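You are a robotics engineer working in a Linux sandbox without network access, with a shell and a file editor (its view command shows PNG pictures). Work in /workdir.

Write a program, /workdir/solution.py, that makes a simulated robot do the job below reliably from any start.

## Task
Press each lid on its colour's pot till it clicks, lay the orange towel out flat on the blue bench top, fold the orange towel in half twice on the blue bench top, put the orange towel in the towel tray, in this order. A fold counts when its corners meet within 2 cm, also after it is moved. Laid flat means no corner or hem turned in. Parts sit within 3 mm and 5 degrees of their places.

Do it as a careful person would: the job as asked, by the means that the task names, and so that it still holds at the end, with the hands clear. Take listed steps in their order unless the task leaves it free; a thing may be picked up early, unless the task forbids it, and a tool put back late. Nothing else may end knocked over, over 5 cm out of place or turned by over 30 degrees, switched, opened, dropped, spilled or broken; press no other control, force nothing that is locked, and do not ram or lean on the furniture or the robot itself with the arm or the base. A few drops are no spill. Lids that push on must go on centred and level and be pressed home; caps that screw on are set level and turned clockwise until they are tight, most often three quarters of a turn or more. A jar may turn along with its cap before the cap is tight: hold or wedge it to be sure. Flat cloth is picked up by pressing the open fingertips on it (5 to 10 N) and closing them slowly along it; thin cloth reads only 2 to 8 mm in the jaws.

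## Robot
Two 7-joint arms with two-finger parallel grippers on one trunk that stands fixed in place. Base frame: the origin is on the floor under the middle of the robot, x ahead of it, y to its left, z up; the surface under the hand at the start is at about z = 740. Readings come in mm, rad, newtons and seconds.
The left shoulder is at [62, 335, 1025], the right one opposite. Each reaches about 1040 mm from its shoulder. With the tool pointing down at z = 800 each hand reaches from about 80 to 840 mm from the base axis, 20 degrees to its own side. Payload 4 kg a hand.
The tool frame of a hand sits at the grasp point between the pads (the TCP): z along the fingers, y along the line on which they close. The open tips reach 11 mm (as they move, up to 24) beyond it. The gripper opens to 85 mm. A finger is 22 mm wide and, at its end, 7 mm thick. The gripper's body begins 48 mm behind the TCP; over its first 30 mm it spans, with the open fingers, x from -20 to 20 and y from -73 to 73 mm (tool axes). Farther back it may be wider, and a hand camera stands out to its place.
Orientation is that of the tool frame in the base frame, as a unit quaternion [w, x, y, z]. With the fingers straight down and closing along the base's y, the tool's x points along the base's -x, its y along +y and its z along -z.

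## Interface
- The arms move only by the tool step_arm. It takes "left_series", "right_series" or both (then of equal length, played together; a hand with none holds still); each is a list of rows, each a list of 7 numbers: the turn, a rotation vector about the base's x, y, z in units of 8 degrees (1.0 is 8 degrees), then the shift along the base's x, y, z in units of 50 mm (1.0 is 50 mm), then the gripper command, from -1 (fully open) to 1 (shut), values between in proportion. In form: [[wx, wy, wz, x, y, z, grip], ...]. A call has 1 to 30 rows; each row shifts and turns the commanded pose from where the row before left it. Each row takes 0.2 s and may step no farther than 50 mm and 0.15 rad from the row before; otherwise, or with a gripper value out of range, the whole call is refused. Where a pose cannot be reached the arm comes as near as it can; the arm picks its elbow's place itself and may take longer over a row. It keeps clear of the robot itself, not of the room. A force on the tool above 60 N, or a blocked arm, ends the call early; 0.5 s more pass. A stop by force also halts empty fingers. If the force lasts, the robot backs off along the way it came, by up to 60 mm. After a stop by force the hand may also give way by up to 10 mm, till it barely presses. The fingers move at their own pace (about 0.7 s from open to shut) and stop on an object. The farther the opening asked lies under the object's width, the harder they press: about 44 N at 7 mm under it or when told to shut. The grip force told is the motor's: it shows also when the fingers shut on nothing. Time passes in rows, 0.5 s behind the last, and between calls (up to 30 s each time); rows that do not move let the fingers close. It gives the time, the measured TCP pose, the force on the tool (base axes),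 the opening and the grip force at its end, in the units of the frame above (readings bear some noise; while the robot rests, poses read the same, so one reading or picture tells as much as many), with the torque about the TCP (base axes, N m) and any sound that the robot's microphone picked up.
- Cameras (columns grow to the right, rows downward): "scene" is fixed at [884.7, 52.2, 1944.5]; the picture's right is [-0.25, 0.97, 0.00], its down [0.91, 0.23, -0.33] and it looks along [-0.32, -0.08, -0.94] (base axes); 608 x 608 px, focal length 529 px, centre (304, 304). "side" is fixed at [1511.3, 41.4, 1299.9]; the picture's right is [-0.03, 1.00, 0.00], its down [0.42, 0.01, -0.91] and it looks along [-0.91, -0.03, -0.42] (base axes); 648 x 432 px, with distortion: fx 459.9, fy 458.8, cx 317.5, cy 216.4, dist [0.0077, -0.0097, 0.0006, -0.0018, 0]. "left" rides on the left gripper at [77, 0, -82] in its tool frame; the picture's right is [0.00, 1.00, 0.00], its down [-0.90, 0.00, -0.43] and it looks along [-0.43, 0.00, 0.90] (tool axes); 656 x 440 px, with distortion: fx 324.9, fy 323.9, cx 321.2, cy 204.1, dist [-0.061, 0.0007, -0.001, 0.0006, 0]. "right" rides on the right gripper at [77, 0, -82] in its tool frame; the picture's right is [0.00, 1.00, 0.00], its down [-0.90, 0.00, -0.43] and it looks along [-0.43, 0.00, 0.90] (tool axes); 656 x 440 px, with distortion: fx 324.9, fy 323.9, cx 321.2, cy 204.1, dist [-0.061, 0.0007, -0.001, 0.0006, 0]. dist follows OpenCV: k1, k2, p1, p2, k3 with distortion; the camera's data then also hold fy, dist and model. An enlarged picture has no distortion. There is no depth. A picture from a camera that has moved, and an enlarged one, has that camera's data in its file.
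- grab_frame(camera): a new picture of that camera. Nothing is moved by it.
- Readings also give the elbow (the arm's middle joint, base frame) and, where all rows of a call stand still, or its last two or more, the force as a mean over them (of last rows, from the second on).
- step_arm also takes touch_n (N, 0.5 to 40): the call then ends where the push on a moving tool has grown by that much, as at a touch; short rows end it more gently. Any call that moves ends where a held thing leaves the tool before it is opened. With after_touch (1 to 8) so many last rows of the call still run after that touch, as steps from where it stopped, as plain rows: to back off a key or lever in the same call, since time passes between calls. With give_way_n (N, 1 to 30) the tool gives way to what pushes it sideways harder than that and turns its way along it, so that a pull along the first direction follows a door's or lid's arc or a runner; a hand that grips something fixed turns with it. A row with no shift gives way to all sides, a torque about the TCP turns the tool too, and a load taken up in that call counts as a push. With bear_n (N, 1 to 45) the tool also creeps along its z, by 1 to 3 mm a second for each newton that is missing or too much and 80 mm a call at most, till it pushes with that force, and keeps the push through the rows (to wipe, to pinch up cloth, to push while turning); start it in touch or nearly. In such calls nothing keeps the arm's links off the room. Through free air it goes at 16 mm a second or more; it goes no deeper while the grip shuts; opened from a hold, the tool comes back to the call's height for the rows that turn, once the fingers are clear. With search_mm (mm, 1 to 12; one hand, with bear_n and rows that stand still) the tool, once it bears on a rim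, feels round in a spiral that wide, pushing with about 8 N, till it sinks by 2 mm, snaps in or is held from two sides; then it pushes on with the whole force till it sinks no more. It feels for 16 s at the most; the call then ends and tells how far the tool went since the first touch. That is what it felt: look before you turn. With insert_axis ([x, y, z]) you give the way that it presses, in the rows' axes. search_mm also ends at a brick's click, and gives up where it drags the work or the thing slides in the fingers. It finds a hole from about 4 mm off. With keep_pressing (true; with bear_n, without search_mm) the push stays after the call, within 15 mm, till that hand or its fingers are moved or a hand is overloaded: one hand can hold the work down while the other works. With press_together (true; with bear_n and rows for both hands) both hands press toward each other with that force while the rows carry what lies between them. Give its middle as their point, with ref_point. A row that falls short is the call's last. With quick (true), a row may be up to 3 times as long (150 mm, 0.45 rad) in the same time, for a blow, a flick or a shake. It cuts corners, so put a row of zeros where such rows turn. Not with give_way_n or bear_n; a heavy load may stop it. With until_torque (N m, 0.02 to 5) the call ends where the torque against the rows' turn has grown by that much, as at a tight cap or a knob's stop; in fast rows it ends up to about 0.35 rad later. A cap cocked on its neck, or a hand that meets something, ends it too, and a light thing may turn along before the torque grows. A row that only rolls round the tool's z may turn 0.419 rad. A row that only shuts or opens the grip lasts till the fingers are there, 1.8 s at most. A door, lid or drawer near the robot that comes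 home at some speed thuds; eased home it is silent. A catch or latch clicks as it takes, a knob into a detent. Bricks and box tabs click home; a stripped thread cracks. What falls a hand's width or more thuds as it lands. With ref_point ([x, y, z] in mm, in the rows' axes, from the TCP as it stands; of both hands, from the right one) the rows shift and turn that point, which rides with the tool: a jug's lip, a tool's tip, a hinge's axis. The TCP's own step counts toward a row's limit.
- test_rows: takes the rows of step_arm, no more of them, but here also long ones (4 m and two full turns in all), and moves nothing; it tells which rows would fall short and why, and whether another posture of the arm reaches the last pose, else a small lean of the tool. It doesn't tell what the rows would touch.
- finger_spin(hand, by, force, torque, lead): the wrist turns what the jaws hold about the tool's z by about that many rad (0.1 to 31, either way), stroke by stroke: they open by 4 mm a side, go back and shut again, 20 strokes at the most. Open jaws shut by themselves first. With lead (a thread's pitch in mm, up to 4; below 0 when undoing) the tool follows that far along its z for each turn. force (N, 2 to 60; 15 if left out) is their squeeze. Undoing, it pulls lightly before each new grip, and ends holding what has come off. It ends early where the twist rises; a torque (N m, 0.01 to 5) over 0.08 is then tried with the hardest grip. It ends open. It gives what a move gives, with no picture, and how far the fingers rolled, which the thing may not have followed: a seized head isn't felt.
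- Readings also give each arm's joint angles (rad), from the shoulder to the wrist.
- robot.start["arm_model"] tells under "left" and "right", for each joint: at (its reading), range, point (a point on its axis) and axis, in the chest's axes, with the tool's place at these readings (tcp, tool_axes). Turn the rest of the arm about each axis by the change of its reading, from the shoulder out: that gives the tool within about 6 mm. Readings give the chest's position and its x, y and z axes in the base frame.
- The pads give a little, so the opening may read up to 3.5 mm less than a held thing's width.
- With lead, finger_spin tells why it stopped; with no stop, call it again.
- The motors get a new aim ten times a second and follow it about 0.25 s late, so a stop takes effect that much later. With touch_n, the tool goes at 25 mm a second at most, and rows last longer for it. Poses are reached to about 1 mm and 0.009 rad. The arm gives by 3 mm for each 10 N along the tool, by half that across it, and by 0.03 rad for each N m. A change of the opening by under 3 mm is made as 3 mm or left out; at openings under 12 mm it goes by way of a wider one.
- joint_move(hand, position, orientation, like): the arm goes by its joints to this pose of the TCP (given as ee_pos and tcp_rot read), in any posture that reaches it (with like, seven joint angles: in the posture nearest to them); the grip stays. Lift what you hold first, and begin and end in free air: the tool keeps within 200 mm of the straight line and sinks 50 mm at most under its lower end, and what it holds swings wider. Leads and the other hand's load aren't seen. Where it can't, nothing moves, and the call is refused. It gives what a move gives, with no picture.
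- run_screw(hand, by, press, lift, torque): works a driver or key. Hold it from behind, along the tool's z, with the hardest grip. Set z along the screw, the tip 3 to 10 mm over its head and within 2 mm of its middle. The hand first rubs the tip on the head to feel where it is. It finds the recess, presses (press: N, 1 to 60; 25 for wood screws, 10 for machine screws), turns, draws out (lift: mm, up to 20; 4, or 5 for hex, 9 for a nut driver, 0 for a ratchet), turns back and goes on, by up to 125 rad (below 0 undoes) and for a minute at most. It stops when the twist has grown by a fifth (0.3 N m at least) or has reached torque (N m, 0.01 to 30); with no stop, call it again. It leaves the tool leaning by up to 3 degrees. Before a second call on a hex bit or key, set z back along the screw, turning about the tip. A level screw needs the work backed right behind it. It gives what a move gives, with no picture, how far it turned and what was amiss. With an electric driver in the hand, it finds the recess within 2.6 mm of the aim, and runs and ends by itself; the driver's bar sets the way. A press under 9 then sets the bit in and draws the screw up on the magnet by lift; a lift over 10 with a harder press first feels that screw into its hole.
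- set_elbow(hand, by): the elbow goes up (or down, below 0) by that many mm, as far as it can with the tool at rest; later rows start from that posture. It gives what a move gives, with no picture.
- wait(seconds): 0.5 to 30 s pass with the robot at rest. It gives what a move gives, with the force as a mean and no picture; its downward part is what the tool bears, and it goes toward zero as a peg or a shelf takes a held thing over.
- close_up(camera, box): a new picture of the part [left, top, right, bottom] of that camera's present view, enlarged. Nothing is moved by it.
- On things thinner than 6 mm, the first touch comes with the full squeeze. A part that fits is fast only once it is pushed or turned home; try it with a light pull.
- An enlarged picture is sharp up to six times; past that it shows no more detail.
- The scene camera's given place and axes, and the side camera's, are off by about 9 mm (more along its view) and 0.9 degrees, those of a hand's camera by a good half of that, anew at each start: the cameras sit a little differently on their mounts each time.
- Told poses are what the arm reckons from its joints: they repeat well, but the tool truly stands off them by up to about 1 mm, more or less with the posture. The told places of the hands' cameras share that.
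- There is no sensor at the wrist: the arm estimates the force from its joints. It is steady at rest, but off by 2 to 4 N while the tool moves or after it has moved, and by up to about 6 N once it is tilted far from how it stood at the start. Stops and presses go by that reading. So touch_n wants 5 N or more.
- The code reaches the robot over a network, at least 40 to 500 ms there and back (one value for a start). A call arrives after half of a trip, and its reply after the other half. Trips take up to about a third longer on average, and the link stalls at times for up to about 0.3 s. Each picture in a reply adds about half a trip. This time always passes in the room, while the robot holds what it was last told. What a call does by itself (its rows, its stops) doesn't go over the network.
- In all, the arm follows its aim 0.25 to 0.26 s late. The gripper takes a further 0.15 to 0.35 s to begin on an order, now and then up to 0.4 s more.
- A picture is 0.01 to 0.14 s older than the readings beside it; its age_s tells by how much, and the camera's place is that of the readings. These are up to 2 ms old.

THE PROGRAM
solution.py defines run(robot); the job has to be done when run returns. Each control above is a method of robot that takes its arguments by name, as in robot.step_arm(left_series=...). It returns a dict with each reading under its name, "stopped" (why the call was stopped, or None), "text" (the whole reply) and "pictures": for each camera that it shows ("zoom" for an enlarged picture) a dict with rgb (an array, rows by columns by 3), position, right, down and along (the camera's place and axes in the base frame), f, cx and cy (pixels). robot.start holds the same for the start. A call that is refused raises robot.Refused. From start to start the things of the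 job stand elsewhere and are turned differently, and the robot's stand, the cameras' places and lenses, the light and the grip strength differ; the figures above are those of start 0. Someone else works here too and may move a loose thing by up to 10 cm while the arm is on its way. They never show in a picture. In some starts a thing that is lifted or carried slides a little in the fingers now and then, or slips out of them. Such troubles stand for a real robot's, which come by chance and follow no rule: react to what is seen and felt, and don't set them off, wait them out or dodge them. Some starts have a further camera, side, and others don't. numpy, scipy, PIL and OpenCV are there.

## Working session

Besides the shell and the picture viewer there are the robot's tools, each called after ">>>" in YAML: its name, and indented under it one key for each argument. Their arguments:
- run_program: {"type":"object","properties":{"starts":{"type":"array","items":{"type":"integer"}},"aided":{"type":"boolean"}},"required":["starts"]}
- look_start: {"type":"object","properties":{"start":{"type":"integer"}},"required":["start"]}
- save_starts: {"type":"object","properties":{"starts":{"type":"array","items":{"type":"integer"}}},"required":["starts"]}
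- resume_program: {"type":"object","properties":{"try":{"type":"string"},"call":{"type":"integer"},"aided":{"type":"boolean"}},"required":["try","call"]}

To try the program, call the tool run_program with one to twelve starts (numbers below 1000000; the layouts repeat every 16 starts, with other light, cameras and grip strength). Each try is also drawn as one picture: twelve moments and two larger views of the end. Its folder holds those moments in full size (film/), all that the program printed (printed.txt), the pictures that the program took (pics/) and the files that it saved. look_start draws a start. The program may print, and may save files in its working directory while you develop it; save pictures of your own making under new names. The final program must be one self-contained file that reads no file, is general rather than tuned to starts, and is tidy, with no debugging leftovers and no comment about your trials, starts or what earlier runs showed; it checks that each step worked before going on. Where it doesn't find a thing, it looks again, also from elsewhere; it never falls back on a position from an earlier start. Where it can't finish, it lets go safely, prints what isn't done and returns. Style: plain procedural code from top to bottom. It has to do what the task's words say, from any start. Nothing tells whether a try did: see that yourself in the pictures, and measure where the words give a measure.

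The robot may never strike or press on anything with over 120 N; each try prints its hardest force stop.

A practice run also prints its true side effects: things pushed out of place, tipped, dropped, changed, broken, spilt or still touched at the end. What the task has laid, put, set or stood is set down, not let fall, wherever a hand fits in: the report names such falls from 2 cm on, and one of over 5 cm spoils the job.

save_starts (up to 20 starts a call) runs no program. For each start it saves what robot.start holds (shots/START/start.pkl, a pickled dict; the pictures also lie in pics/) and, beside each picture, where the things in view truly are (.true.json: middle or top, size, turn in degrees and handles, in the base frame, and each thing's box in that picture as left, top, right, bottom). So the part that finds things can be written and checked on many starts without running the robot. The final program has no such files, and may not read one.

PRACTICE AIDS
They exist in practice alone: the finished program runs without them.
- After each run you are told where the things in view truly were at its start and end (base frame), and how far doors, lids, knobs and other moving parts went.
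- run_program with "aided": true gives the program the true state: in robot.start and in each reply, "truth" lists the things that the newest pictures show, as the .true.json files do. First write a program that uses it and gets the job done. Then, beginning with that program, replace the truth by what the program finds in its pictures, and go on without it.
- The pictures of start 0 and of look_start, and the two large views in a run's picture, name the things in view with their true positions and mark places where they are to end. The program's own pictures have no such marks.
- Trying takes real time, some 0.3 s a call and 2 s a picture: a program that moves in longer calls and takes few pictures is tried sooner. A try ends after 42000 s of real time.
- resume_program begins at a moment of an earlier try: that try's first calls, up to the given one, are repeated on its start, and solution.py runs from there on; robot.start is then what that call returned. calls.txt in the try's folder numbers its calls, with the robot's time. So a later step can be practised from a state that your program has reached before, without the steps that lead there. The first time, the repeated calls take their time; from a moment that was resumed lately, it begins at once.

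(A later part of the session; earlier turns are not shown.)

>>> run_program:
  starts: [156,157,158,159,160,161,162,163,164,165,166,167]
  aided: true

```text
start 156: the program ran to its end; ended at 795 s after 398 calls; force stops 0; side effects: none; picture: runs/113_start156/film.png
truly, at the start (base frame, mm): red pot lid middle [489.0, -456.0, 746.0], turned -20.0 degrees; yellow pot lid middle [777.0, -409.0, 746.0], turned 74.0 degrees; green pot lid middle [696.0, -499.0, 746.0], turned 34.0 degrees; purple pot lid middle [593.0, -612.0, 746.0], turned -123.0 degrees; orange towel middle [624.0, -56.0, 758.0], its own corners [[622.0, -83.0, 741.0], [691.0, -140.0, 758.0], [723.0, -34.0, 741.0], [560.0, 68.0, 741.0]], 24% lying open; blue bench top top [730.0, -50.0, 740.0], turned -90.0 degrees; tray top [666.0, 261.0, 744.0], turned -96.0 degrees; towel tray middle [666.0, 261.0, 757.0], turned -96.0 degrees
truly, at the end (base frame, mm): red pot lid middle [456.0, -350.0, 783.0], turned -6.0 degrees; yellow pot lid middle [532.0, -350.0, 783.0], turned 78.0 degrees; green pot lid middle [608.0, -350.0, 783.0], turned 48.0 degrees; purple pot lid middle [684.0, -350.0, 783.0], turned -97.0 degrees; orange towel middle [715.0, -141.0, 746.0], its own corners [[576.0, -35.0, 741.0], [767.0, 59.0, 741.0], [554.0, -189.0, 748.0], [741.0, -381.0, 744.0]], 52% lying open; blue bench top top [730.0, -50.0, 740.0], turned -90.0 degrees; tray top [666.0, 261.0, 744.0], turned -96.0 degrees
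Stopped, as hard stop. Not done: spreading and folding the towel and putting it in the tray

start 157: the program ran to its end; ended at 629 s after 303 calls; force stops 0; side effects: none; picture: runs/113_start157/film.png
truly, at the start (base frame, mm): red pot lid middle [519.0, -576.0, 746.0], turned -148.0 degrees; yellow pot lid middle [845.0, -486.0, 746.0], turned 39.0 degrees; green pot lid middle [459.0, -674.0, 746.0], turned 31.0 degrees; purple pot lid middle [602.0, -605.0, 746.0], turned -131.0 degrees; orange towel middle [627.0, -103.0, 758.0], its own corners [[620.0, -126.0, 741.0], [646.0, -210.0, 767.0], [718.0, -147.0, 741.0], [619.0, 33.0, 741.0]], 27% lying open; blue bench top top [730.0, -150.0, 740.0], turned -90.0 degrees; tray top [572.0, 151.0, 744.0], turned -86.0 degrees; towel tray middle [572.0, 151.0, 757.0], turned -86.0 degrees
truly, at the end (base frame, mm): red pot lid middle [456.0, -450.0, 783.0], turned -137.0 degrees; yellow pot lid middle [532.0, -450.0, 783.0], turned 36.0 degrees; green pot lid middle [608.0, -450.0, 783.0], turned 60.0 degrees; purple pot lid middle [684.0, -450.0, 783.0], turned -115.0 degrees; orange towel middle [600.0, -123.0, 745.0], its own corners [[430.0, -288.0, 741.0], [441.0, 6.0, 745.0], [752.0, 43.0, 741.0], [785.0, -242.0, 741.0]], 77% lying open; blue bench top top [730.0, -150.0, 740.0], turned -90.0 degrees; tray top [572.0, 151.0, 744.0], turned -86.0 degrees
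Stopped, as hard stop. Not done: spreading and folding the towel and putting it in the tray

start 158: the program ran to its end; ended at 704 s after 361 calls; force stops 0; side effects: none; picture: runs/113_start158/film.png
truly, at the start (base frame, mm): red pot lid middle [565.0, -521.0, 746.0], turned -173.0 degrees; yellow pot lid middle [398.0, -493.0, 746.0], turned -15.0 degrees; green pot lid middle [356.0, -614.0, 746.0], turned 155.0 degrees; purple pot lid middle [646.0, -571.0, 746.0], turned 146.0 degrees; orange towel middle [525.0, -91.0, 759.0], its own corners [[505.0, -131.0, 741.0], [623.0, -162.0, 741.0], [588.0, -89.0, 741.0], [483.0, 75.0, 741.0]], 29% lying open; blue bench top top [630.0, -100.0, 740.0], turned -90.0 degrees; tray top [574.0, 279.0, 744.0], turned -103.0 degrees; towel tray middle [574.0, 279.0, 757.0], turned -103.0 degrees
truly, at the end (base frame, mm): red pot lid middle [356.0, -400.0, 783.0], turned -165.0 degrees; yellow pot lid middle [432.0, -400.0, 783.0], turned -1.0 degrees; green pot lid middle [508.0, -400.0, 783.0], turned -169.0 degrees; purple pot lid middle [584.0, -400.0, 783.0], turned 161.0 degrees; orange towel middle [580.0, 298.0, 750.0], its own corners [[459.0, 258.0, 745.0], [465.0, 252.0, 750.0], [469.0, 245.0, 747.0], [473.0, 239.0, 745.0]], 25% lying open; blue bench top top [630.0, -100.0, 740.0], turned -90.0 degrees; tray top [574.0, 279.0, 744.0], turned -103.0 degrees; towel tray middle [574.0, 279.0, 757.0], turned -103.0 degrees
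Stopped, as end. Not done: spreading and folding the towel and putting it in the tray

start 159: the program ran to its end; ended at 727 s after 391 calls; force stops 0; side effects: none; picture: runs/113_start159/film.png
truly, at the start (base frame, mm): red pot lid middle [550.0, -444.0, 746.0], turned 176.0 degrees; yellow pot lid middle [780.0, -360.0, 746.0], turned -9.0 degrees; green pot lid middle [621.0, -565.0, 746.0], turned 50.0 degrees; purple pot lid middle [449.0, -507.0, 746.0], turned -26.0 degrees; orange towel middle [552.0, -63.0, 760.0], its own corners [[544.0, -91.0, 741.0], [605.0, -151.0, 746.0], [630.0, -51.0, 741.0], [457.0, 72.0, 741.0]], 28% lying open; blue bench top top [680.0, -50.0, 740.0], turned -90.0 degrees; tray top [598.0, 358.0, 744.0], turned -63.0 degrees
truly, at the end (base frame, mm): red pot lid middle [406.0, -350.0, 783.0], turned -174.0 degrees; yellow pot lid middle [482.0, -350.0, 783.0], turned -8.0 degrees; green pot lid middle [558.0, -350.0, 783.0], turned 76.0 degrees; purple pot lid middle [634.0, -350.0, 783.0], turned -2.0 degrees; orange towel middle [592.0, 380.0, 752.0], its own corners [[529.0, 275.0, 747.0], [538.0, 271.0, 746.0], [532.0, 271.0, 745.0], [525.0, 275.0, 750.0]], 23% lying open; blue bench top top [680.0, -50.0, 740.0], turned -90.0 degrees; tray top [598.0, 358.0, 744.0], turned -63.0 degrees; towel tray middle [598.0, 358.0, 757.0], turned -63.0 degrees
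Stopped, as end. Not done: spreading and folding the towel and putting it in the tray

start 160: the program ran to its end; ended at 781 s after 379 calls; force stops 0; side effects: none; picture: runs/113_start160/film.png
truly, at the start (base frame, mm): red pot lid middle [600.0, -494.0, 746.0], turned -144.0 degrees; yellow pot lid middle [489.0, -548.0, 746.0], turned -126.0 degrees; green pot lid middle [332.0, -488.0, 746.0], turned 11.0 degrees; purple pot lid middle [433.0, -651.0, 746.0], turned 5.0 degrees; orange towel middle [563.0, -28.0, 757.0], its own corners [[536.0, -58.0, 741.0], [634.0, -135.0, 743.0], [642.0, -44.0, 741.0], [527.0, 131.0, 741.0]], 31% lying open; blue bench top top [680.0, -100.0, 740.0], turned -90.0 degrees; tray top [636.0, 304.0, 744.0], turned -97.0 degrees; towel tray middle [636.0, 304.0, 757.0], turned -97.0 degrees
truly, at the end (base frame, mm): red pot lid middle [406.0, -400.0, 783.0], turned -138.0 degrees; yellow pot lid middle [482.0, -400.0, 783.0], turned -108.0 degrees; green pot lid middle [558.0, -400.0, 783.0], turned 33.0 degrees; purple pot lid middle [634.0, -400.0, 783.0], turned 39.0 degrees; orange towel middle [638.0, 324.0, 750.0], its own corners [[522.0, 273.0, 753.0], [529.0, 260.0, 757.0], [524.0, 273.0, 745.0], [530.0, 273.0, 754.0]], 26% lying open; blue bench top top [680.0, -100.0, 740.0], turned -90.0 degrees; tray top [636.0, 304.0, 744.0], turned -97.0 degrees; towel tray middle [636.0, 304.0, 757.0], turned -97.0 degrees
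Stopped, as end. Not done: spreading and folding the towel and putting it in the tray

start 161: the program ran to its end; ended at 678 s after 364 calls; force stops 0; side effects: none; picture: runs/113_start161/film.png
truly, at the start (base frame, mm): red pot lid middle [498.0, -451.0, 746.0], turned -143.0 degrees; yellow pot lid middle [761.0, -437.0, 746.0], turned 164.0 degrees; green pot lid middle [372.0, -310.0, 746.0], turned 126.0 degrees; purple pot lid middle [460.0, -353.0, 746.0], turned -104.0 degrees; orange towel middle [543.0, 25.0, 758.0], its own corners [[528.0, -24.0, 741.0], [603.0, -65.0, 762.0], [643.0, 60.0, 741.0], [446.0, 154.0, 741.0]], 26% lying open; blue bench top top [680.0, 50.0, 740.0], turned -90.0 degrees; tray top [537.0, 434.0, 744.0], turned -109.0 degrees; towel tray middle [537.0, 434.0, 757.0], turned -109.0 degrees
truly, at the end (base frame, mm): red pot lid middle [406.0, -250.0, 783.0], turned -114.0 degrees; yellow pot lid middle [482.0, -250.0, 783.0], turned -176.0 degrees; green pot lid middle [558.0, -250.0, 783.0], turned 131.0 degrees; purple pot lid middle [634.0, -250.0, 783.0], turned -93.0 degrees; orange towel middle [545.0, 450.0, 752.0], its own corners [[418.0, 441.0, 747.0], [420.0, 435.0, 747.0], [419.0, 450.0, 745.0], [462.0, 356.0, 745.0]], 26% lying open; blue bench top top [680.0, 50.0, 740.0], turned -90.0 degrees; tray top [537.0, 434.0, 744.0], turned -109.0 degrees; towel tray middle [537.0, 434.0, 757.0], turned -109.0 degrees
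Stopped, as end. Not done: spreading and folding the towel and putting it in the tray

start 162: the program ran to its end; ended at 793 s after 460 calls; force stops 0; side effects: none; picture: runs/113_start162/film.png
truly, at the start (base frame, mm): red pot lid middle [431.0, -436.0, 746.0], turned 5.0 degrees; yellow pot lid middle [819.0, -180.0, 746.0], turned 13.0 degrees; green pot lid middle [610.0, -366.0, 746.0], turned -86.0 degrees; purple pot lid middle [599.0, -488.0, 746.0], turned 81.0 degrees; orange towel middle [607.0, 52.0, 758.0], its own corners [[592.0, 24.0, 741.0], [704.0, -25.0, 754.0], [681.0, 61.0, 744.0], [508.0, 205.0, 741.0]], 30% lying open; blue bench top top [680.0, 50.0, 740.0], turned -90.0 degrees; tray top [601.0, 435.0, 744.0], turned -78.0 degrees; towel tray middle [601.0, 435.0, 757.0], turned -78.0 degrees
truly, at the end (base frame, mm): red pot lid middle [406.0, -250.0, 783.0], turned 41.0 degrees; yellow pot lid middle [482.0, -250.0, 783.0], turned 12.0 degrees; green pot lid middle [558.0, -250.0, 783.0], turned -69.0 degrees; purple pot lid middle [634.0, -250.0, 783.0], turned 108.0 degrees; orange towel middle [609.0, 460.0, 751.0], its own corners [[554.0, 347.0, 745.0], [544.0, 353.0, 745.0], [557.0, 342.0, 745.0], [466.0, 439.0, 745.0]], 28% lying open; blue bench top top [680.0, 50.0, 740.0], turned -90.0 degrees; tray top [601.0, 435.0, 744.0], turned -78.0 degrees; towel tray middle [601.0, 435.0, 757.0], turned -78.0 degrees
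Stopped, as end. Not done: spreading and folding the towel and putting it in the tray

start 163: the program ran to its end; ended at 708 s after 369 calls; force stops 0; side effects: none; picture: runs/113_start163/film.png
truly, at the start (base frame, mm): red pot lid middle [631.0, -177.0, 746.0], turned 45.0 degrees; yellow pot lid middle [507.0, -486.0, 746.0], turned -10.0 degrees; green pot lid middle [360.0, -393.0, 746.0], turned 75.0 degrees; purple pot lid middle [351.0, -485.0, 746.0], turned -122.0 degrees; orange towel middle [548.0, 20.0, 758.0], its own corners [[542.0, 2.0, 741.0], [555.0, -84.0, 748.0], [647.0, -23.0, 767.0], [589.0, 148.0, 741.0]], 25% lying open; blue bench top top [580.0, 50.0, 740.0], turned -90.0 degrees; tray top [439.0, 381.0, 744.0], turned -79.0 degrees; towel tray middle [439.0, 381.0, 757.0], turned -79.0 degrees
truly, at the end (base frame, mm): red pot lid middle [306.0, -250.0, 783.0], turned 46.0 degrees; yellow pot lid middle [382.0, -250.0, 783.0], turned 21.0 degrees; green pot lid middle [458.0, -250.0, 783.0], turned 96.0 degrees; purple pot lid middle [534.0, -250.0, 783.0], turned -84.0 degrees; orange towel middle [434.0, 393.0, 749.0], its own corners [[357.0, 310.0, 747.0], [361.0, 293.0, 748.0], [308.0, 336.0, 746.0], [369.0, 292.0, 750.0]], 29% lying open; blue bench top top [580.0, 50.0, 740.0], turned -90.0 degrees; tray top [439.0, 381.0, 744.0], turned -79.0 degrees; towel tray middle [439.0, 381.0, 757.0], turned -79.0 degrees
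Stopped, as end. Not done: spreading and folding the towel and putting it in the tray

start 164: the program ran to its end; ended at 636 s after 348 calls; force stops 0; side effects: none; picture: runs/113_start164/film.png
truly, at the start (base frame, mm): red pot lid middle [694.0, -304.0, 746.0], turned -39.0 degrees; yellow pot lid middle [335.0, -465.0, 746.0], turned -63.0 degrees; green pot lid middle [338.0, -373.0, 746.0], turned -167.0 degrees; purple pot lid middle [452.0, -411.0, 746.0], turned 47.0 degrees; orange towel middle [583.0, -15.0, 757.0], its own corners [[570.0, -38.0, 741.0], [593.0, -122.0, 756.0], [676.0, -27.0, 741.0], [590.0, 126.0, 741.0]], 28% lying open; blue bench top top [630.0, 0.0, 740.0], turned -90.0 degrees; tray top [594.0, 427.0, 744.0], turned -110.0 degrees; towel tray middle [594.0, 427.0, 757.0], turned -110.0 degrees
truly, at the end (base frame, mm): red pot lid middle [356.0, -300.0, 783.0], turned -36.0 degrees; yellow pot lid middle [432.0, -300.0, 783.0], turned -31.0 degrees; green pot lid middle [508.0, -300.0, 783.0], turned -154.0 degrees; purple pot lid middle [584.0, -300.0, 783.0], turned 67.0 degrees; orange towel middle [469.0, -7.0, 743.0], its own corners [[372.0, 142.0, 741.0], [368.0, -146.0, 741.0], [364.0, -159.0, 741.0], [362.0, 134.0, 750.0]], 51% lying open; blue bench top top [630.0, 0.0, 740.0], turned -90.0 degrees; tray top [594.0, 427.0, 744.0], turned -110.0 degrees; towel tray middle [594.0, 427.0, 757.0], turned -110.0 degrees
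Stopped, as hard stop. Not done: spreading and folding the towel and putting it in the tray

start 165: the program ran to its end; ended at 700 s after 348 calls; force stops 0; side effects: none; picture: runs/113_start165/film.png
truly, at the start (base frame, mm): red pot lid middle [565.0, -431.0, 746.0], turned -174.0 degrees; yellow pot lid middle [342.0, -514.0, 746.0], turned -98.0 degrees; green pot lid middle [631.0, -531.0, 746.0], turned -125.0 degrees; purple pot lid middle [438.0, -500.0, 746.0], turned -137.0 degrees; orange towel middle [502.0, -14.0, 757.0], its own corners [[492.0, -43.0, 741.0], [533.0, -120.0, 751.0], [621.0, -6.0, 741.0], [462.0, 133.0, 741.0]], 28% lying open; blue bench top top [630.0, -50.0, 740.0], turned -90.0 degrees; tray top [523.0, 333.0, 744.0], turned -70.0 degrees; towel tray middle [523.0, 333.0, 757.0], turned -70.0 degrees
truly, at the end (base frame, mm): red pot lid middle [356.0, -350.0, 783.0], turned -160.0 degrees; yellow pot lid middle [432.0, -350.0, 783.0], turned -68.0 degrees; green pot lid middle [508.0, -350.0, 783.0], turned -107.0 degrees; purple pot lid middle [584.0, -350.0, 783.0], turned -115.0 degrees; orange towel middle [510.0, 343.0, 751.0], its own corners [[437.0, 260.0, 748.0], [444.0, 240.0, 750.0], [417.0, 250.0, 745.0], [435.0, 249.0, 755.0]], 26% lying open; blue bench top top [630.0, -50.0, 740.0], turned -90.0 degrees; tray top [523.0, 333.0, 744.0], turned -70.0 degrees; towel tray middle [523.0, 333.0, 757.0], turned -70.0 degrees
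Stopped, as end. Not done: spreading and folding the towel and putting it in the tray

start 166: the program ran to its end; ended at 757 s after 392 calls; force stops 0; side effects: none; picture: runs/113_start166/film.png
truly, at the start (base frame, mm): red pot lid middle [733.0, -423.0, 746.0], turned -67.0 degrees; yellow pot lid middle [546.0, -400.0, 746.0], turned -9.0 degrees; green pot lid middle [559.0, -503.0, 746.0], turned 49.0 degrees; purple pot lid middle [451.0, -428.0, 746.0], turned -126.0 degrees; orange towel middle [578.0, -1.0, 758.0], its own corners [[554.0, -37.0, 741.0], [601.0, -111.0, 757.0], [671.0, 5.0, 741.0], [549.0, 113.0, 741.0]], 24% lying open; blue bench top top [630.0, 0.0, 740.0], turned -90.0 degrees; tray top [552.0, 352.0, 744.0], turned -79.0 degrees; towel tray middle [552.0, 352.0, 757.0], turned -79.0 degrees
truly, at the end (base frame, mm): red pot lid middle [356.0, -300.0, 783.0], turned -53.0 degrees; yellow pot lid middle [432.0, -300.0, 783.0], turned 4.0 degrees; green pot lid middle [508.0, -300.0, 783.0], turned 72.0 degrees; purple pot lid middle [584.0, -300.0, 783.0], turned -109.0 degrees; orange towel middle [547.0, 372.0, 750.0], its own corners [[456.0, 288.0, 745.0], [451.0, 288.0, 749.0], [460.0, 285.0, 747.0], [462.0, 284.0, 745.0]], 25% lying open; blue bench top top [630.0, 0.0, 740.0], turned -90.0 degrees; tray top [552.0, 352.0, 744.0], turned -79.0 degrees; towel tray middle [552.0, 352.0, 757.0], turned -79.0 degrees
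Stopped, as end. Not done: spreading and folding the towel and putting it in the tray

start 167: the program ran to its end; ended at 644 s after 357 calls; force stops 0; side effects: none; picture: runs/113_start167/film.png
truly, at the start (base frame, mm): red pot lid middle [575.0, -395.0, 746.0], turned -95.0 degrees; yellow pot lid middle [826.0, -334.0, 746.0], turned -10.0 degrees; green pot lid middle [630.0, -537.0, 746.0], turned 75.0 degrees; purple pot lid middle [419.0, -382.0, 746.0], turned 176.0 degrees; orange towel middle [576.0, 68.0, 756.0], its own corners [[563.0, 50.0, 741.0], [583.0, -34.0, 753.0], [650.0, 58.0, 741.0], [552.0, 213.0, 741.0]], 28% lying open; blue bench top top [680.0, 0.0, 740.0], turned -90.0 degrees; tray top [626.0, 357.0, 744.0], turned -102.0 degrees; towel tray middle [626.0, 357.0, 757.0], turned -102.0 degrees
truly, at the end (base frame, mm): red pot lid middle [406.0, -300.0, 783.0], turned -83.0 degrees; yellow pot lid middle [482.0, -300.0, 783.0], turned -4.0 degrees; green pot lid middle [558.0, -300.0, 783.0], turned 103.0 degrees; purple pot lid middle [634.0, -300.0, 783.0], turned -173.0 degrees; orange towel middle [634.0, 381.0, 748.0], its own corners [[512.0, 349.0, 749.0], [515.0, 343.0, 747.0], [514.0, 348.0, 745.0], [511.0, 357.0, 751.0]], 26% lying open; blue bench top top [680.0, 0.0, 740.0], turned -90.0 degrees; tray top [626.0, 357.0, 744.0], turned -102.0 degrees; towel tray middle [626.0, 357.0, 757.0], turned -102.0 degrees
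Stopped, as end. Not done: spreading and folding the towel and putting it in the tray
```

```bash
cd /workdir && for d in runs/113*; do echo "== $d"; grep -h "## VAR\|## meet\|## press\|## layers\|STAGE\|## LOST" $d/trace.txt | cut -c4-175; done
```

```text
== runs/113_start156
STAGE flat
STAGE fold1
layers right 8.1 0.2
layers left 2.4 0.0
press [-1.  -0.5  5. ] [ 424.28232223 -187.89248821  742.54959021]
layers right 5.1 0.0
layers left 2.4 0.0
VAR base hang (  4  -5  -8) out ( 12 -23   0) at ( -1 -41) back ( 12 -24   1) moved ( -2  -8   1) ang 0 top 29.0 T (-10  -1  16) 5.1 2.4
VAR lag20 hang (  8 -25  -9) out ( 11 -27   0) at ( -7 -45) back ( 11 -26   1) moved ( -1  -4   1) ang -5 top 30.0 T ( -8   0  15) 5.1 2.4
VAR nodrag hang (  8 -19  -8) out ( 13 -34   1) at (  3 -35) back ( 15 -33   1) moved (  1  -7   0) ang 3 top 30.0 T ( -9  -1  14) 5.1 2.4
VAR mid hang (  0 -36  -9) out ( 11 -21   1) at ( -6  21) back (  9 -22   4) moved ( -3  -2   3) ang -3 top 28.0 T ( -8  -0  15) 5.1 2.4
VAR tilt hang ( -7 -12  -4) out (  8 -21   0) at (-14 -43) back (  1 -22   6) moved (  0  24   6) ang -19 top 30.0 T ( -9   3  14) 4.8 2.4
VAR low hang ( -8 -32  -8) out ( 10 -21   2) at (-22 -50) back (  9 -21   4) moved ( -2 -11   2) ang -2 top 25.0 T ( -3  -1  14) 4.5 2.4
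VAR full hang (  2  -3  -2) out (  6 -10   4) at (  5 -12) back (  4 -10   5) moved ( -4   0   1) ang -3 top 26.0 T ( -4   0  13) 4.5 2.1
VAR level hang (  3  -3  -1) out (  4  -6   5) at ( 38 -25) back (  4  -6   6) moved (  0  -8   1) ang 12 top 26.0 T ( -2  -0  13) 4.5 2.1
press [-1.4  1.1 10.5] [ 419.3392513  -170.3381788   746.05297137]
STAGE fold2
meet 20.6 152.0
LOST [' "solution.py", line 1688, in see_to_towel\n    plan = fold_again(plan)\n  ', ' "solution.py", line 1643, in fold_again\n    raise Lost\n<run_path>.Lost\n']
== runs/113_start157
STAGE flat
== runs/113_start158
STAGE flat
STAGE fold1
layers right 4.3 0.0
layers left 2.4 0.0
VAR base hang (  7  -4   1) out (  9  -8   4) at (  7 -38) back (  9  -8   3) moved ( -1  -6  -1) ang -2 top 29.0 T (-14  -1   2) 4.3 2.4
VAR mid hang (  6  -2  -3) out (  8  -7   5) at ( 13  27) back (  7  -9   2) moved ( -2  12  -3) ang -3 top 30.0 T (-14  -0   2) 4.3 2.4
VAR tilt hang (  1  -5  -2) out (  6  -8   4) at ( -4 -39) back (  3  -9   2) moved (  6  30  -2) ang -12 top 33.0 T (-14   2   1) 4.1 2.4
VAR low hang (  7   0 -12) out ( 13 -16   3) at (-18 -38) back ( 12 -16   3) moved ( -1  -5   0) ang -5 top 28.0 T (-14  -1   2) 4.1 2.4
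VAR full hang ( 10  -4 -10) out ( 14 -14   3) at ( 29  -7) back ( 11 -17   1) moved ( -5  13  -2) ang -3 top 33.0 T (-14  -1   1) 4.1 2.4
VAR level hang ( 10  -4  -5) out ( 10  -8   3) at ( 50 -24) back ( 10  -8   4) moved ( -1  -8   1) ang 12 top 31.0 T (-13  -4   2) 4.1 2.4
VAR lag20 hang ( 12 -24  -9) out ( 10 -16   4) at ( -0 -50) back (  9 -16   5) moved ( -3  -7   1) ang -6 top 29.0 T (-14   0   2) 4.1 2.4
VAR nodrag hang (  9  -7  -7) out ( 12 -21   3) at ( 11 -29) back ( 11 -20   1) moved ( -1  -3  -2) ang 2 top 30.0 T (-14  -1   1) 4.1 2.4
press [-1.8  2.1 12.8] [ 371.90759913 -188.94314295  744.7393175 ]
STAGE fold2
meet 20.0 147.5
layers left 2.9 0.72
press [0.3 1.6 3. ] [581.07858077 -80.79676382 742.3718839 ]
layers left 4.8 0.0
meet 25.2 154.8
STAGE tray
== runs/113_start159
STAGE flat
STAGE fold1
layers right 4.0 0.0
layers left 1.9 0.0
VAR base hang ( -1  -3   3) out (  3  -6   0) at ( -7 -39) back (  2  -6   2) moved ( -1  -2   2) ang -4 top 31.0 T (-14  -0   3) 4.0 1.9
VAR tilt hang (  1  -1   3) out (  1  -3   1) at (-15 -28) back (  0  -4   3) moved (  2  17   2) ang -16 top 30.0 T (-13   3   3) 4.0 1.9
VAR low hang (  3   2   2) out (  5  -8   1) at (-29 -37) back (  5  -8   1) moved ( -2  -5   0) ang -5 top 30.0 T (-14  -0   2) 4.0 1.9
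VAR full hang (  2  -2   2) out (  4  -6   1) at (  5  -8) back (  3  -7   3) moved ( -3   2   2) ang -3 top 28.0 T (-14   0   3) 4.0 1.9
VAR level hang (  2  -2  -2) out (  8  -8   1) at ( 40 -21) back (  9  -8   1) moved (  2  -9   0) ang 14 top 29.0 T (-14  -4   2) 3.5 1.9
VAR lag20 hang (  2  -1   2) out (  2  -6   1) at (-12 -45) back (  3  -6   2) moved ( -2  -5   1) ang -7 top 29.0 T (-14   1   3) 3.5 1.9
VAR nodrag hang (  9 -17   1) out (  5  -8   1) at (  1 -30) back (  5  -9   2) moved ( -2  -6   1) ang 0 top 30.0 T (-14  -1   3) 3.5 1.9
VAR mid hang (  3   0   1) out (  3  -4   2) at ( -6  28) back (  4  -4   3) moved ( -2  -3   1) ang -3 top 28.0 T (-14   0   3) 3.5 1.9
press [ 1.2  2.1 11.5] [ 364.0845542  -127.37773404  745.05971571]
STAGE fold2
meet 7.6 143.1
layers left 4.0 0.0
meet 18.7 147.8
STAGE tray
== runs/113_start160
STAGE flat
STAGE fold1
layers right 9.7 0.0
layers left 2.9 0.0
press [-1.2  1.5  3.9] [ 371.91666593 -163.34727445  742.45422972]
layers right 7.9 0.0
layers left 2.9 0.0
press [-0.3  0.5  4.4] [ 371.49567007 -163.13720007  742.14523217]
layers right 5.8 0.0
layers left 2.9 0.0
VAR base hang ( 14 -37  -3) out ( 11 -11  15) at ( 27 -35) back ( 11 -10  15) moved (  0  -6   0) ang 9 top 28.0 T (-13  -5   2) 5.0 2.9
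VAR low hang (  4 -11   0) out ( 10 -15  12) at (-11 -37) back ( 10 -15  14) moved ( -2  -5   2) ang -1 top 26.0 T (-14  -2   2) 4.7 2.9
VAR full hang (  5 -12   2) out ( 10 -11  15) at ( 32  -0) back (  4 -12  13) moved ( -9  17  -3) ang -3 top 24.0 T (-14  -2   1) 4.7 2.9
VAR level hang (  4 -16   4) out (  9 -25  12) at ( 61 -19) back ( 13 -18  15) moved (  7  -5   3) ang 20 top 24.0 T (-11  -6   1) 4.7 2.9
VAR lag20 hang (  5 -11   2) out (  5 -12  14) at (  4 -43) back (  5  -9  14) moved ( -2  -4   0) ang -4 top 23.0 T (-13  -1   2) 4.7 2.9
VAR nodrag hang (  2 -22   4) out (  3 -14  16) at ( 12 -25) back (  4 -13  15) moved (  0  -7  -1) ang 0 top 24.0 T (-13  -2   2) 4.7 2.9
VAR mid hang (  2 -12   3) out (  7 -11  15) at ( 21  28) back (  3 -10  14) moved ( -6  12  -1) ang -3 top 24.0 T (-14  -1   2) 4.7 2.9
VAR tilt hang (  2 -16   3) out (  5  -6  15) at (  1 -40) back (  4  -4  15) moved ( -2  -3   0) ang -3 top 24.0 T (-13  -1   2) 4.3 2.9
press [-1.2  4.9 11.1] [ 381.83987177 -171.36316932  744.86788996]
STAGE fold2
meet 16.2 156.8
layers left 6.5 0.0
meet 18.9 157.9
STAGE tray
== runs/113_start161
STAGE flat
STAGE fold1
layers right 4.4 0.0
layers left 2.9 0.0
VAR base hang (  2  -1  -1) out (  5 -12   1) at ( 15 -44) back (  5 -11   1) moved (  1  -8  -1) ang 4 top 31.0 T (-12  -2   2) 4.4 2.9
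VAR full hang (  3  -2  -2) out (  6 -13   2) at ( 29  -9) back (  3 -14   3) moved ( -5  14   1) ang -3 top 30.0 T (-13  -1   2) 4.4 2.9
VAR level hang (  2  -2  -3) out (  6  -9   2) at ( 53 -18) back (  6  -8   2) moved (  5  -5   0) ang 15 top 30.0 T (-12  -4   3) 4.4 2.9
VAR lag20 hang (  1 -16  -2) out (  3 -18   3) at (  8 -56) back (  4 -16   5) moved (  0  -3   2) ang 0 top 30.0 T (-13  -1   2) 4.4 2.9
VAR nodrag hang (  0  -6  -3) out (  6 -18   3) at ( 16 -35) back (  5 -17   4) moved (  0  -3   1) ang 5 top 29.0 T (-13  -3   3) 4.4 2.9
VAR mid hang (  5 -10  -3) out (  7 -17   3) at ( 20  20) back (  3 -18   6) moved ( -4  16   3) ang -3 top 30.0 T (-13  -0   2) 4.4 2.9
VAR tilt hang ( -1  -7  -2) out (  3 -12   4) at (  3 -40) back (  2 -11   5) moved ( -1   0   0) ang 1 top 30.0 T (-13  -2   2) 4.0 2.9
VAR low hang (  1 -15  -5) out (  7 -21   1) at ( -9 -54) back (  7 -21   3) moved (  1  -6   1) ang 4 top 32.0 T (-13  -2   3) 4.0 2.9
press [-3.2  0.6  9. ] [375.25706159 -34.48745005 744.54859351]
STAGE fold2
meet 32.1 109.7
layers left 7.7 0.05
meet 53.3 121.2
STAGE tray
== runs/113_start162
STAGE flat
STAGE fold1
layers right 2.5 1.0
layers left 2.5 0.0
press [ 1.  -1.6  3.5] [ 377.45035591 -109.40279963  742.35863804]
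layers right 3.6 0.82
layers left 2.5 0.0
press [ 0.2 -0.7  4. ] [ 376.94455868 -109.02719827  742.03681368]
layers right 7.2 0.75
layers left 2.5 0.0
press [ 1.8 -3.   2.8] [ 377.74044573 -109.50261927  742.25863804]
press [-1.4  2.2  2.2] [581.85525879 -83.12060644 742.45556486]
layers right 3.6 0.38
layers left 2.5 0.0
press [ 0.1 -0.9  6.1] [ 374.66272897 -100.09285119  742.0496352 ]
layers right 3.2 0.3
layers left 2.5 0.0
press [ 0.4 -0.2  4.9] [ 374.37749998 -100.34729221  742.25408452]
layers right 4.0 0.0
layers left 2.5 0.0
VAR base hang ( -1   3 -48) out (-13 -89   0) at (-15 -43) back (-16 -95   0) moved ( -2  -9   0) ang -2 top 41.0 T (-20  -0   2) 4.0 2.5
VAR level hang ( 20  -7 -51) out ( 23 -85   0) at ( 34 -23) back ( 20 -92   0) moved ( -1  -9   0) ang 13 top 33.0 T (-19  -6   2) 4.0 2.5
VAR lag20 hang (-26 -11 -47) out (-50 -108   0) at (-25 -34) back (-55 -106   0) moved ( -6   1   0) ang -10 top 40.0 T (-19   3   3) 3.6 2.5
VAR nodrag hang (-15 -50 -46) out (-17 -87   0) at ( -8 -20) back (-21 -89   0) moved ( -4  -4   0) ang 1 top 37.0 T (-19  -1   2) 3.6 2.5
VAR mid hang (-39 -24 -47) out (-19 -108   0) at ( -1   3) back (-27 -106   0) moved ( -5   0   0) ang -3 top 42.0 T (-20   0   2) 3.6 2.5
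VAR tilt hang (-47 -45 -39) out (-49 -122   0) at (-33 -16) back (-46 -121   0) moved ( -1  -5   0) ang 0 top 46.0 T (-20  -2   2) 3.6 2.5
VAR low hang (-49 -22 -42) out (-66 -101   0) at (-32 -30) back (-70 -99   0) moved ( -2   0   0) ang -7 top 45.0 T (-19   2   3) 3.6 2.5
VAR full hang (-28 -29 -49) out (-17 -124   0) at ( 16 -26) back (-43 -122   0) moved (-11   3   0) ang -3 top 39.0 T (-19   0   2) 3.6 2.5
press [1.7 0.9 9.7] [362.30780504 -20.20376321 744.82982335]
STAGE fold2
meet 7.2 185.4
meet 10.8 185.3
layers left 2.9 0.62
press [-0.8  1.   3.6] [531.47050498  81.71070514 742.56567151]
layers left 4.0 0.22
meet 72.2 142.9
STAGE tray
== runs/113_start163
STAGE flat
STAGE fold1
layers right 3.1 0.0
layers left 2.5 0.0
VAR base hang ( 19  18 -35) out ( 53 -53   1) at ( 47 -74) back ( 49 -58   5) moved ( -2   2   3) ang 12 top 31.0 T ( -6  -2  11) 3.1 2.5
VAR lag20 hang ( 32  -9 -38) out ( 48 -56   3) at ( 44 -82) back ( 32 -69   4) moved ( -3  14   1) ang 0 top 34.0 T ( -6  -0  11) 3.1 2.5
VAR nodrag hang ( 22  12 -33) out ( 45 -43   2) at ( 45 -32) back ( 39 -48   5) moved ( -2   5   3) ang 8 top 46.0 T ( -6  -2  11) 3.1 2.5
VAR mid hang ( 33  -7 -37) out ( 55 -48   2) at ( 57  -1) back ( 25 -68   0) moved (-10  30  -2) ang -3 top 40.0 T ( -6  -1  11) 3.1 2.5
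VAR tilt hang ( 23  22 -34) out ( 50 -51   2) at ( 32 -63) back ( 35 -62   4) moved ( -6  15   2) ang -2 top 34.0 T ( -6  -0  11) 3.1 2.5
VAR low hang ( 15  17 -36) out ( 50 -48   2) at ( 23 -63) back ( 44 -54   4) moved ( -4   5   2) ang 9 top 37.0 T ( -6  -1  11) 3.1 2.5
VAR full hang ( 38  -3 -34) out ( 52 -41   3) at ( 63 -32) back ( 22 -62   2) moved (-18  28  -1) ang -3 top 35.0 T ( -6  -0  11) 3.1 2.5
VAR level hang ( 41   8 -31) out ( 49 -26   3) at ( 88 -21) back ( 30 -48   0) moved ( 10  38  -3) ang 0 top 43.0 T ( -5  -1  11) 3.1 2.5
press [-2.2  1.2  6.3] [412.61340426 -64.80442421 743.93921758]
STAGE fold2
meet 76.3 160.4
layers left 3.1 0.0
meet 74.4 160.2
STAGE tray
== runs/113_start164
STAGE flat
== runs/113_start165
STAGE flat
STAGE fold1
layers right 4.8 0.0
layers left 2.5 0.0
VAR base hang (  2   2  -2) out (  9 -11   4) at (-11 -35) back (  9 -12   3) moved ( -3 -10  -1) ang -4 top 32.0 T (-13  -1  -0) 4.8 2.5
VAR mid hang (  2   2  -2) out (  7 -12   4) at ( -5  28) back (  7 -12   5) moved ( -3  -1   1) ang -3 top 32.0 T (-13  -1   0) 4.8 2.5
VAR tilt hang (  7   6  -6) out (  6 -13   4) at (-22 -26) back (  6 -13   4) moved ( -4  -5   0) ang -14 top 33.0 T (-13   2   0) 4.5 2.5
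VAR low hang (  4  12  -6) out ( 10 -14   4) at (-31 -36) back ( 11 -14   4) moved ( -2 -12   0) ang -3 top 30.0 T (-13  -0   1) 4.5 2.5
VAR full hang (  6   8  -5) out ( 12 -13   5) at (  2  -7) back ( 10 -15   5) moved ( -4  -1   0) ang -3 top 30.0 T (-13  -0   1) 4.5 2.5
VAR level hang (  8   1  -8) out ( 16 -13   5) at ( 40 -18) back ( 17 -13   4) moved (  2  -8  -1) ang 14 top 31.0 T (-12  -4   0) 4.5 2.5
VAR lag20 hang (  8   2  -6) out (  9 -17   5) at (-15 -36) back ( 10 -17   5) moved ( -3  -9   0) ang -8 top 30.0 T (-13   1   1) 4.5 2.5
VAR nodrag hang (  7   1 -11) out ( 13 -23   2) at (  1 -25) back ( 14 -22   2) moved ( -2  -5   0) ang 3 top 31.0 T (-13  -2   1) 4.5 2.5
press [-2.   1.6 11.6] [ 355.11325048 -134.0795524   744.03991497]
STAGE fold2
meet 22.4 145.4
layers left 11.2 0.0
meet 31.8 153.0
STAGE tray
== runs/113_start166
STAGE flat
STAGE fold1
layers right 3.9 0.0
layers left 2.3 0.0
VAR base hang (  8  -2  -3) out (  9  -8   0) at (  1 -45) back ( 10  -8   0) moved ( -1  -9   0) ang -1 top 29.0 T ( -8  -2   5) 4.4 2.3
VAR tilt hang (  4 -11   0) out (  5  -6   0) at (-12 -41) back (  5  -6   0) moved ( -3   3   0) ang -9 top 28.0 T ( -8  -1   5) 4.4 2.3
VAR low hang (  7   1  -4) out ( 12 -17   0) at (-21 -50) back ( 12 -17   0) moved ( -2  -7   0) ang -3 top 29.0 T ( -9  -2   6) 4.4 2.3
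VAR full hang (  5   0  -3) out (  7  -5   0) at ( 10  -9) back (  5  -6   0) moved ( -4   6   0) ang -3 top 29.0 T ( -9  -1   5) 3.9 2.3
VAR level hang (  7   0  -2) out (  8  -4   0) at ( 41 -25) back (  8  -4   0) moved (  2  -5   0) ang 11 top 29.0 T ( -8  -3   6) 3.9 2.3
VAR lag20 hang (  5   0  -2) out (  7  -8   0) at ( -8 -49) back (  7  -9   0) moved ( -2  -3   0) ang -8 top 29.0 T ( -9  -0   5) 3.9 2.3
VAR nodrag hang (  6   1  -3) out (  9  -9   0) at (  6 -25) back (  9  -9   0) moved ( -1  -9   0) ang 0 top 29.0 T ( -9  -2   5) 3.9 2.3
VAR mid hang (  6  -7  -3) out (  7  -5   0) at (  3  24) back (  6  -5   0) moved ( -2   3   0) ang -3 top 29.0 T ( -8  -1   5) 3.9 2.3
press [-0.5  1.1 10.6] [371.46195959 -98.95352289 744.7757944 ]
STAGE fold2
meet 9.4 145.1
layers left 7.3 0.0
meet 13.9 148.4
STAGE tray
== runs/113_start167
STAGE flat
STAGE fold1
layers right 3.5 0.0
layers left 2.5 0.0
VAR base hang (  2  -1   0) out (  5 -11   1) at ( -5 -40) back (  5 -12   2) moved ( -5  -7   0) ang -1 top 29.0 T (-16  -1   2) 3.5 2.0
VAR low hang (  3  -7   1) out (  6 -12   0) at (-33 -37) back (  5 -13   3) moved ( -6  -8   2) ang -3 top 29.0 T (-14   1   2) 3.5 2.5
VAR full hang (  0  -7   0) out (  3  -5   0) at ( -0  -1) back (  3  -6   3) moved ( -4  -1   2) ang -3 top 29.0 T (-14  -0   2) 3.5 2.0
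VAR level hang (  2  -2  -1) out (  2  -5   1) at ( 30 -12) back (  3  -5   3) moved ( -2   1   1) ang 9 top 30.0 T (-14  -2   2) 3.5 2.0
VAR lag20 hang (  1  -8  -1) out (  3 -13   2) at (-11 -37) back (  2 -13   3) moved ( -5  -5   1) ang -6 top 29.0 T (-14   1   2) 3.5 2.0
VAR nodrag hang (  2 -13   2) out (  4 -17   2) at ( -4 -16) back (  3 -17   4) moved ( -4  -4   2) ang -2 top 29.0 T (-15   0   2) 3.5 2.0
VAR mid hang (  1 -10   0) out (  3  -6   3) at (-11  33) back (  3  -7   4) moved ( -4  -3   1) ang -3 top 30.0 T (-14  -0   3) 3.5 2.0
VAR tilt hang (-11 -17   1) out (  5  -8   2) at (-18 -32) back (  2  -9   4) moved ( -8   8   2) ang -18 top 29.0 T (-13   4   2) 3.2 2.5
press [2.2 1.8 7.1] [362.14440565 -84.94778802 744.75040995]
STAGE fold2
meet 9.4 150.2
layers left 6.8 0.0
meet 18.4 152.5
STAGE tray
```

```bash
cd /workdir && python3 dev/flatstat.py '113*'; python3 dev/fold2stat.py '113*' | cut -c1-200 | grep -v "hang \|down "; grep -h "REPORT down\|REPORT shut" runs/113_start1{56,60,62,63}/trace.txt | cut -c1-190
```

```text
113_start156@241       KL z T  1 t  2 B 15 b  3 hems 294 287 sides 432 433 diag   9 | B-T (  9  -2  -2) b-t (  1  -2  -3) | MOST 19
113_start157@287     KKhL z T  1 t  5 B  1 b  1 hems 290 284 sides 429 436 diag  16
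113_start158@231       KL z T  1 t  5 B  1 b  1 hems 295 293 sides 436 433 diag  -1 | B-T (  5  -1  -2) b-t (  7  -1  -5) | MOST 19
113_start159@276       KL z T  3 t  1 B 17 b  1 hems 295 290 sides 426 436 diag  13 | B-T (  6  -1  -4) b-t (  4  -3  -1) | MOST 8
113_start160@222       KL z T  1 t  1 B 10 b 18 hems 292 280 sides 433 422 diag  -9 | B-T (  5  -6  -3) b-t (  3  -3  -1) | MOST 20
113_start161@244       KL z T  1 t  1 B  9 b  2 hems 296 286 sides 436 433 diag   1 | B-T (  2   1  -2) b-t (  3  -1  -1) | MOST 119
113_start162@228       hL z T  7 t  2 B  1 b  1 hems 295 291 sides 433 436 diag   3 | B-T (  2   5  -8) b-t (  1   3  -2) | MOST 134
113_start163@253       KL z T  1 t  1 B 15 b  4 hems 288 288 sides 427 432 diag   4 | B-T (  2  -4   0) b-t (  5   3   0) | MOST 75
113_start164@329     KKKL z T  1 t  9 B  9 b  5 hems 291 285 sides 433 425 diag  10
113_start165@232       KL z T  1 t  1 B 11 b  3 hems 296 288 sides 433 432 diag   5 | B-T (  6   2  -2) b-t (  4   0  -2) | MOST 32
113_start166@274      KKL z T  1 t  7 B  1 b  1 hems 295 289 sides 436 434 diag  -1 | B-T (  4  -1  -3) b-t (  5  -2  -4) | MOST 14
113_start167@242       KL z T  1 t  1 B 11 b  2 hems 296 290 sides 435 432 diag   4 | B-T (  3   2  -2) b-t (  4  -1  -1) | MOST 9
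156@262 B-T (  9  -2  -2) b-t (  1  -2  -3)
   276 eased w 8.1 T (-12   0 -22) B ( -5   1 -25)
   293 eased w 5.1 T ( -9  -0  -6) B (-14   2 -26)
   351 end         T (-12 -31 -18) B (-11 -31 -31) b ( -6 -44 -31) t (-12 -32 -34) MOST 19
158@252 B-T (  5  -1  -2) b-t (  7  -1  -5)
   264 eased w 4.3 T (-14   0 -19) B ( -6   2 -25)
   322 end         T ( -9 -34 -32) B ( -2 -34 -33) b ( -2 -38 -35) t (-13 -23 -35) MOST 19
159@297 B-T (  6  -1  -4) b-t (  4  -3  -1)
   308 eased w 4.0 T (-14   1 -19) B ( -8   2 -25)
   366 end         T (-12 -36 -31) B ( -6 -34 -31) b (-10 -37 -34) t (-13 -32 -34) MOST 8
160@243 B-T (  5  -6  -3) b-t (  3  -3  -1)
   257 eased w 9.7 T (-11  -3 -12) B ( -8  -0 -26)
   276 eased w 7.9 T (-11  -2 -22) B (-14  -1 -25)
   295 eased w 5.8 T (-13   0 -20) B (-18   0 -24)
   353 end         T ( -3 -37 -27) B (-11 -37 -28) b ( -6 -47 -23) t (-10 -31 -34) MOST 20
161@266 B-T (  2   1  -2) b-t (  3  -1  -1)
   278 eased w 4.4 T (-12   0 -19) B (-10   1 -24)
   339 end         T (104 -100 -34) B (  5 -57 -31) b (  4 -61 -33) t ( -3 -47 -34) MOST 119
162@249 B-T (  2   5  -8) b-t (  1   3  -2)
   260 eased w 2.5 T ( -5   1  -8) B ( -8 -31 -55)
   276 eased w 3.6 T (-11   1 -18) B ( -8   2 -24)
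   295 eased w 7.2 T (-11  -1 -21) B (-12   0 -25)
   324 eased w 3.6 T (-10   0 -13) B (-10   2 -25)
   340 eased w 3.2 T (-17   0 -10) B (-20   2 -24)
   357 eased w 4.0 T (-19   1 -17) B (-21   3 -24)
   415 end         T (-15 -37 -34) B (-16 -29 -35) b ( -8 -39 -35) t ( 24  91 -35) MOST 134
163@274 B-T (  2  -4   0) b-t (  5   3   0)
   286 eased w 3.1 T ( -4   0 -12) B ( -5   1 -26)
   344 end         T ( -3 -35 -33) B ( -3 -13 -31) b (-11 -28 -31) t (-44  28 -33) MOST 75
165@254 B-T (  6   2  -2) b-t (  4   0  -2)
   265 eased w 4.8 T (-13   0 -22) B ( -7   1 -25)
   323 end         T ( -6 -40 -34) B (  4 -12 -31) b ( 10 -43 -33) t ( -8 -30 -34) MOST 32
166@296 B-T (  4  -1  -3) b-t (  5  -2  -4)
   307 eased w 3.9 T ( -8   0 -18) B ( -6   0 -25)
   365 end         T ( -9 -36 -32) B ( -1 -36 -31) b ( -7 -36 -34) t (-13 -30 -34) MOST 14
167@263 B-T (  3   2  -2) b-t (  4  -1  -1)
   274 eased w 3.5 T (-14   1 -18) B (-12   2 -24)
   332 end         T (-17 -25 -29) B (-13 -26 -30) b (-14 -33 -32) t (-16 -24 -34) MOST 9
## REPORT down hems 294 294 sides 9 4 diag 296 292 top 756.0 open 0.51 [[418, -194, 1], [409, 100, 1], [408, 102, 4], [409, -192, 3]]
## REPORT shut hems 255 257 sides 10 4 diag 257 255 top 765.0 open 0.48 [[421, -159, 1], [412, 96, 1], [411, 98, 4], [412, -159, 6]]
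## REPORT down hems 283 285 sides 9 4 diag 285 283 top 761.0 open 0.49 [[410, -182, 1], [414, 101, 1], [413, 103, 4], [402, -182, 4]]
## REPORT shut hems 258 264 sides 20 4 diag 261 261 top 761.0 open 0.48 [[413, -157, 1], [414, 101, 1], [413, 104, 4], [415, -159, 21]]
## REPORT down hems 295 293 sides 10 4 diag 298 290 top 753.0 open 0.51 [[364, -168, 1], [363, 127, 1], [360, 130, 2], [359, -163, 8]]
## REPORT shut hems 260 264 sides 12 4 diag 262 262 top 758.0 open 0.46 [[364, -134, 3], [368, 126, 1], [365, 128, 2], [361, -136, 14]]
## REPORT down hems 288 290 sides 3 3 diag 290 288 top 762.0 open 0.48 [[359, -161, 1], [368, 127, 1], [366, 129, 2], [359, -161, 4]]
## REPORT shut hems 262 264 sides 4 3 diag 264 262 top 762.0 open 0.47 [[360, -135, 1], [368, 127, 1], [366, 129, 2], [360, -135, 5]]
## REPORT down hems 287 289 sides 4 3 diag 289 287 top 762.0 open 0.49 [[356, -160, 1], [368, 127, 1], [366, 129, 2], [359, -160, 3]]
## REPORT shut hems 261 263 sides 6 3 diag 263 261 top 762.0 open 0.47 [[356, -134, 2], [368, 127, 1], [366, 129, 2], [361, -134, 6]]
## REPORT down hems 13 12 sides 8 21 diag 9 11 top 760.0 open 0.27 [[365, -177, 7], [370, -188, 12], [366, -171, 1], [373, -178, 8]]
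## REPORT shut hems 12 11 sides 7 20 diag 9 11 top 770.0 open 0.24 [[365, -178, 7], [369, -189, 11], [366, -172, 1], [372, -179, 7]]
## REPORT down hems 294 296 sides 4 10 diag 299 291 top 750.0 open 0.51 [[363, 183, 3], [365, -111, 1], [364, -116, 10], [362, 180, 5]]
## REPORT shut hems 262 260 sides 3 16 diag 263 260 top 758.0 open 0.47 [[364, 181, 3], [371, -81, 1], [373, -81, 17], [363, 179, 5]]
## REPORT down hems 291 284 sides 9 2 diag 292 283 top 762.0 open 0.48 [[364, 181, 4], [369, -110, 1], [369, -111, 3], [361, 173, 5]]
## REPORT shut hems 257 251 sides 8 7 diag 258 250 top 766.0 open 0.47 [[364, 180, 4], [370, -77, 1], [368, -78, 8], [361, 173, 5]]
## REPORT down hems 287 285 sides 8 5 diag 292 280 top 762.0 open 0.48 [[364, 180, 4], [365, -107, 1], [365, -112, 3], [361, 173, 5]]
## REPORT shut hems 260 254 sides 8 3 diag 261 253 top 766.0 open 0.47 [[364, 180, 4], [366, -80, 1], [367, -81, 4], [361, 173, 5]]
## REPORT down hems 288 283 sides 9 3 diag 291 280 top 758.0 open 0.49 [[364, 180, 4], [362, -108, 1], [363, -111, 2], [361, 172, 5]]
## REPORT shut hems 249 242 sides 9 8 diag 250 241 top 766.0 open 0.46 [[367, 179, 4], [366, -70, 3], [364, -71, 11], [363, 171, 5]]
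## REPORT down hems 285 280 sides 9 5 diag 288 277 top 763.0 open 0.49 [[369, 184, 4], [353, -101, 1], [357, -104, 2], [365, 176, 5]]
## REPORT shut hems 254 248 sides 9 14 diag 256 246 top 769.0 open 0.47 [[369, 184, 4], [356, -70, 1], [359, -72, 15], [365, 176, 5]]
## REPORT down hems 288 280 sides 9 3 diag 288 279 top 763.0 open 0.49 [[369, 184, 4], [352, -103, 1], [355, -104, 2], [365, 176, 5]]
## REPORT shut hems 254 247 sides 9 2 diag 255 246 top 763.0 open 0.47 [[369, 184, 4], [354, -70, 1], [356, -71, 2], [365, 176, 5]]
## REPORT down hems 13 134 sides 133 9 diag 7 126 top 776.0 open 0.27 [[348, -27, 1], [340, -17, 1], [341, -26, 2], [380, 102, 1]]
## REPORT shut hems 14 140 sides 140 9 diag 7 132 top 785.0 open 0.25 [[339, -28, 1], [331, -17, 1], [333, -26, 3], [370, 109, 1]]
## REPORT down hems 13 140 sides 139 9 diag 6 132 top 779.0 open 0.27 [[339, -26, 1], [331, -16, 1], [333, -25, 3], [370, 110, 1]]
## REPORT shut hems 13 139 sides 138 9 diag 6 131 top 778.0 open 0.24 [[343, -26, 1], [335, -16, 1], [337, -25, 3], [373, 109, 1]]
## REPORT down hems 295 288 sides 4 6 diag 292 291 top 755.0 open 0.52 [[363, -142, 1], [365, 153, 1], [360, 150, 1], [361, -138, 1]]
## REPORT shut hems 254 252 sides 12 5 diag 252 254 top 758.0 open 0.46 [[369, -105, 2], [369, 149, 1], [364, 147, 1], [370, -105, 14]]
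## REPORT down hems 17 75 sides 22 65 diag 58 11 top 762.0 open 0.28 [[404, -47, 3], [396, -62, 3], [363, -6, 1], [404, -69, 1]]
## REPORT shut hems 17 76 sides 22 66 diag 59 10 top 771.0 open 0.26 [[403, -49, 3], [396, -64, 3], [361, -8, 1], [403, -71, 1]]
```

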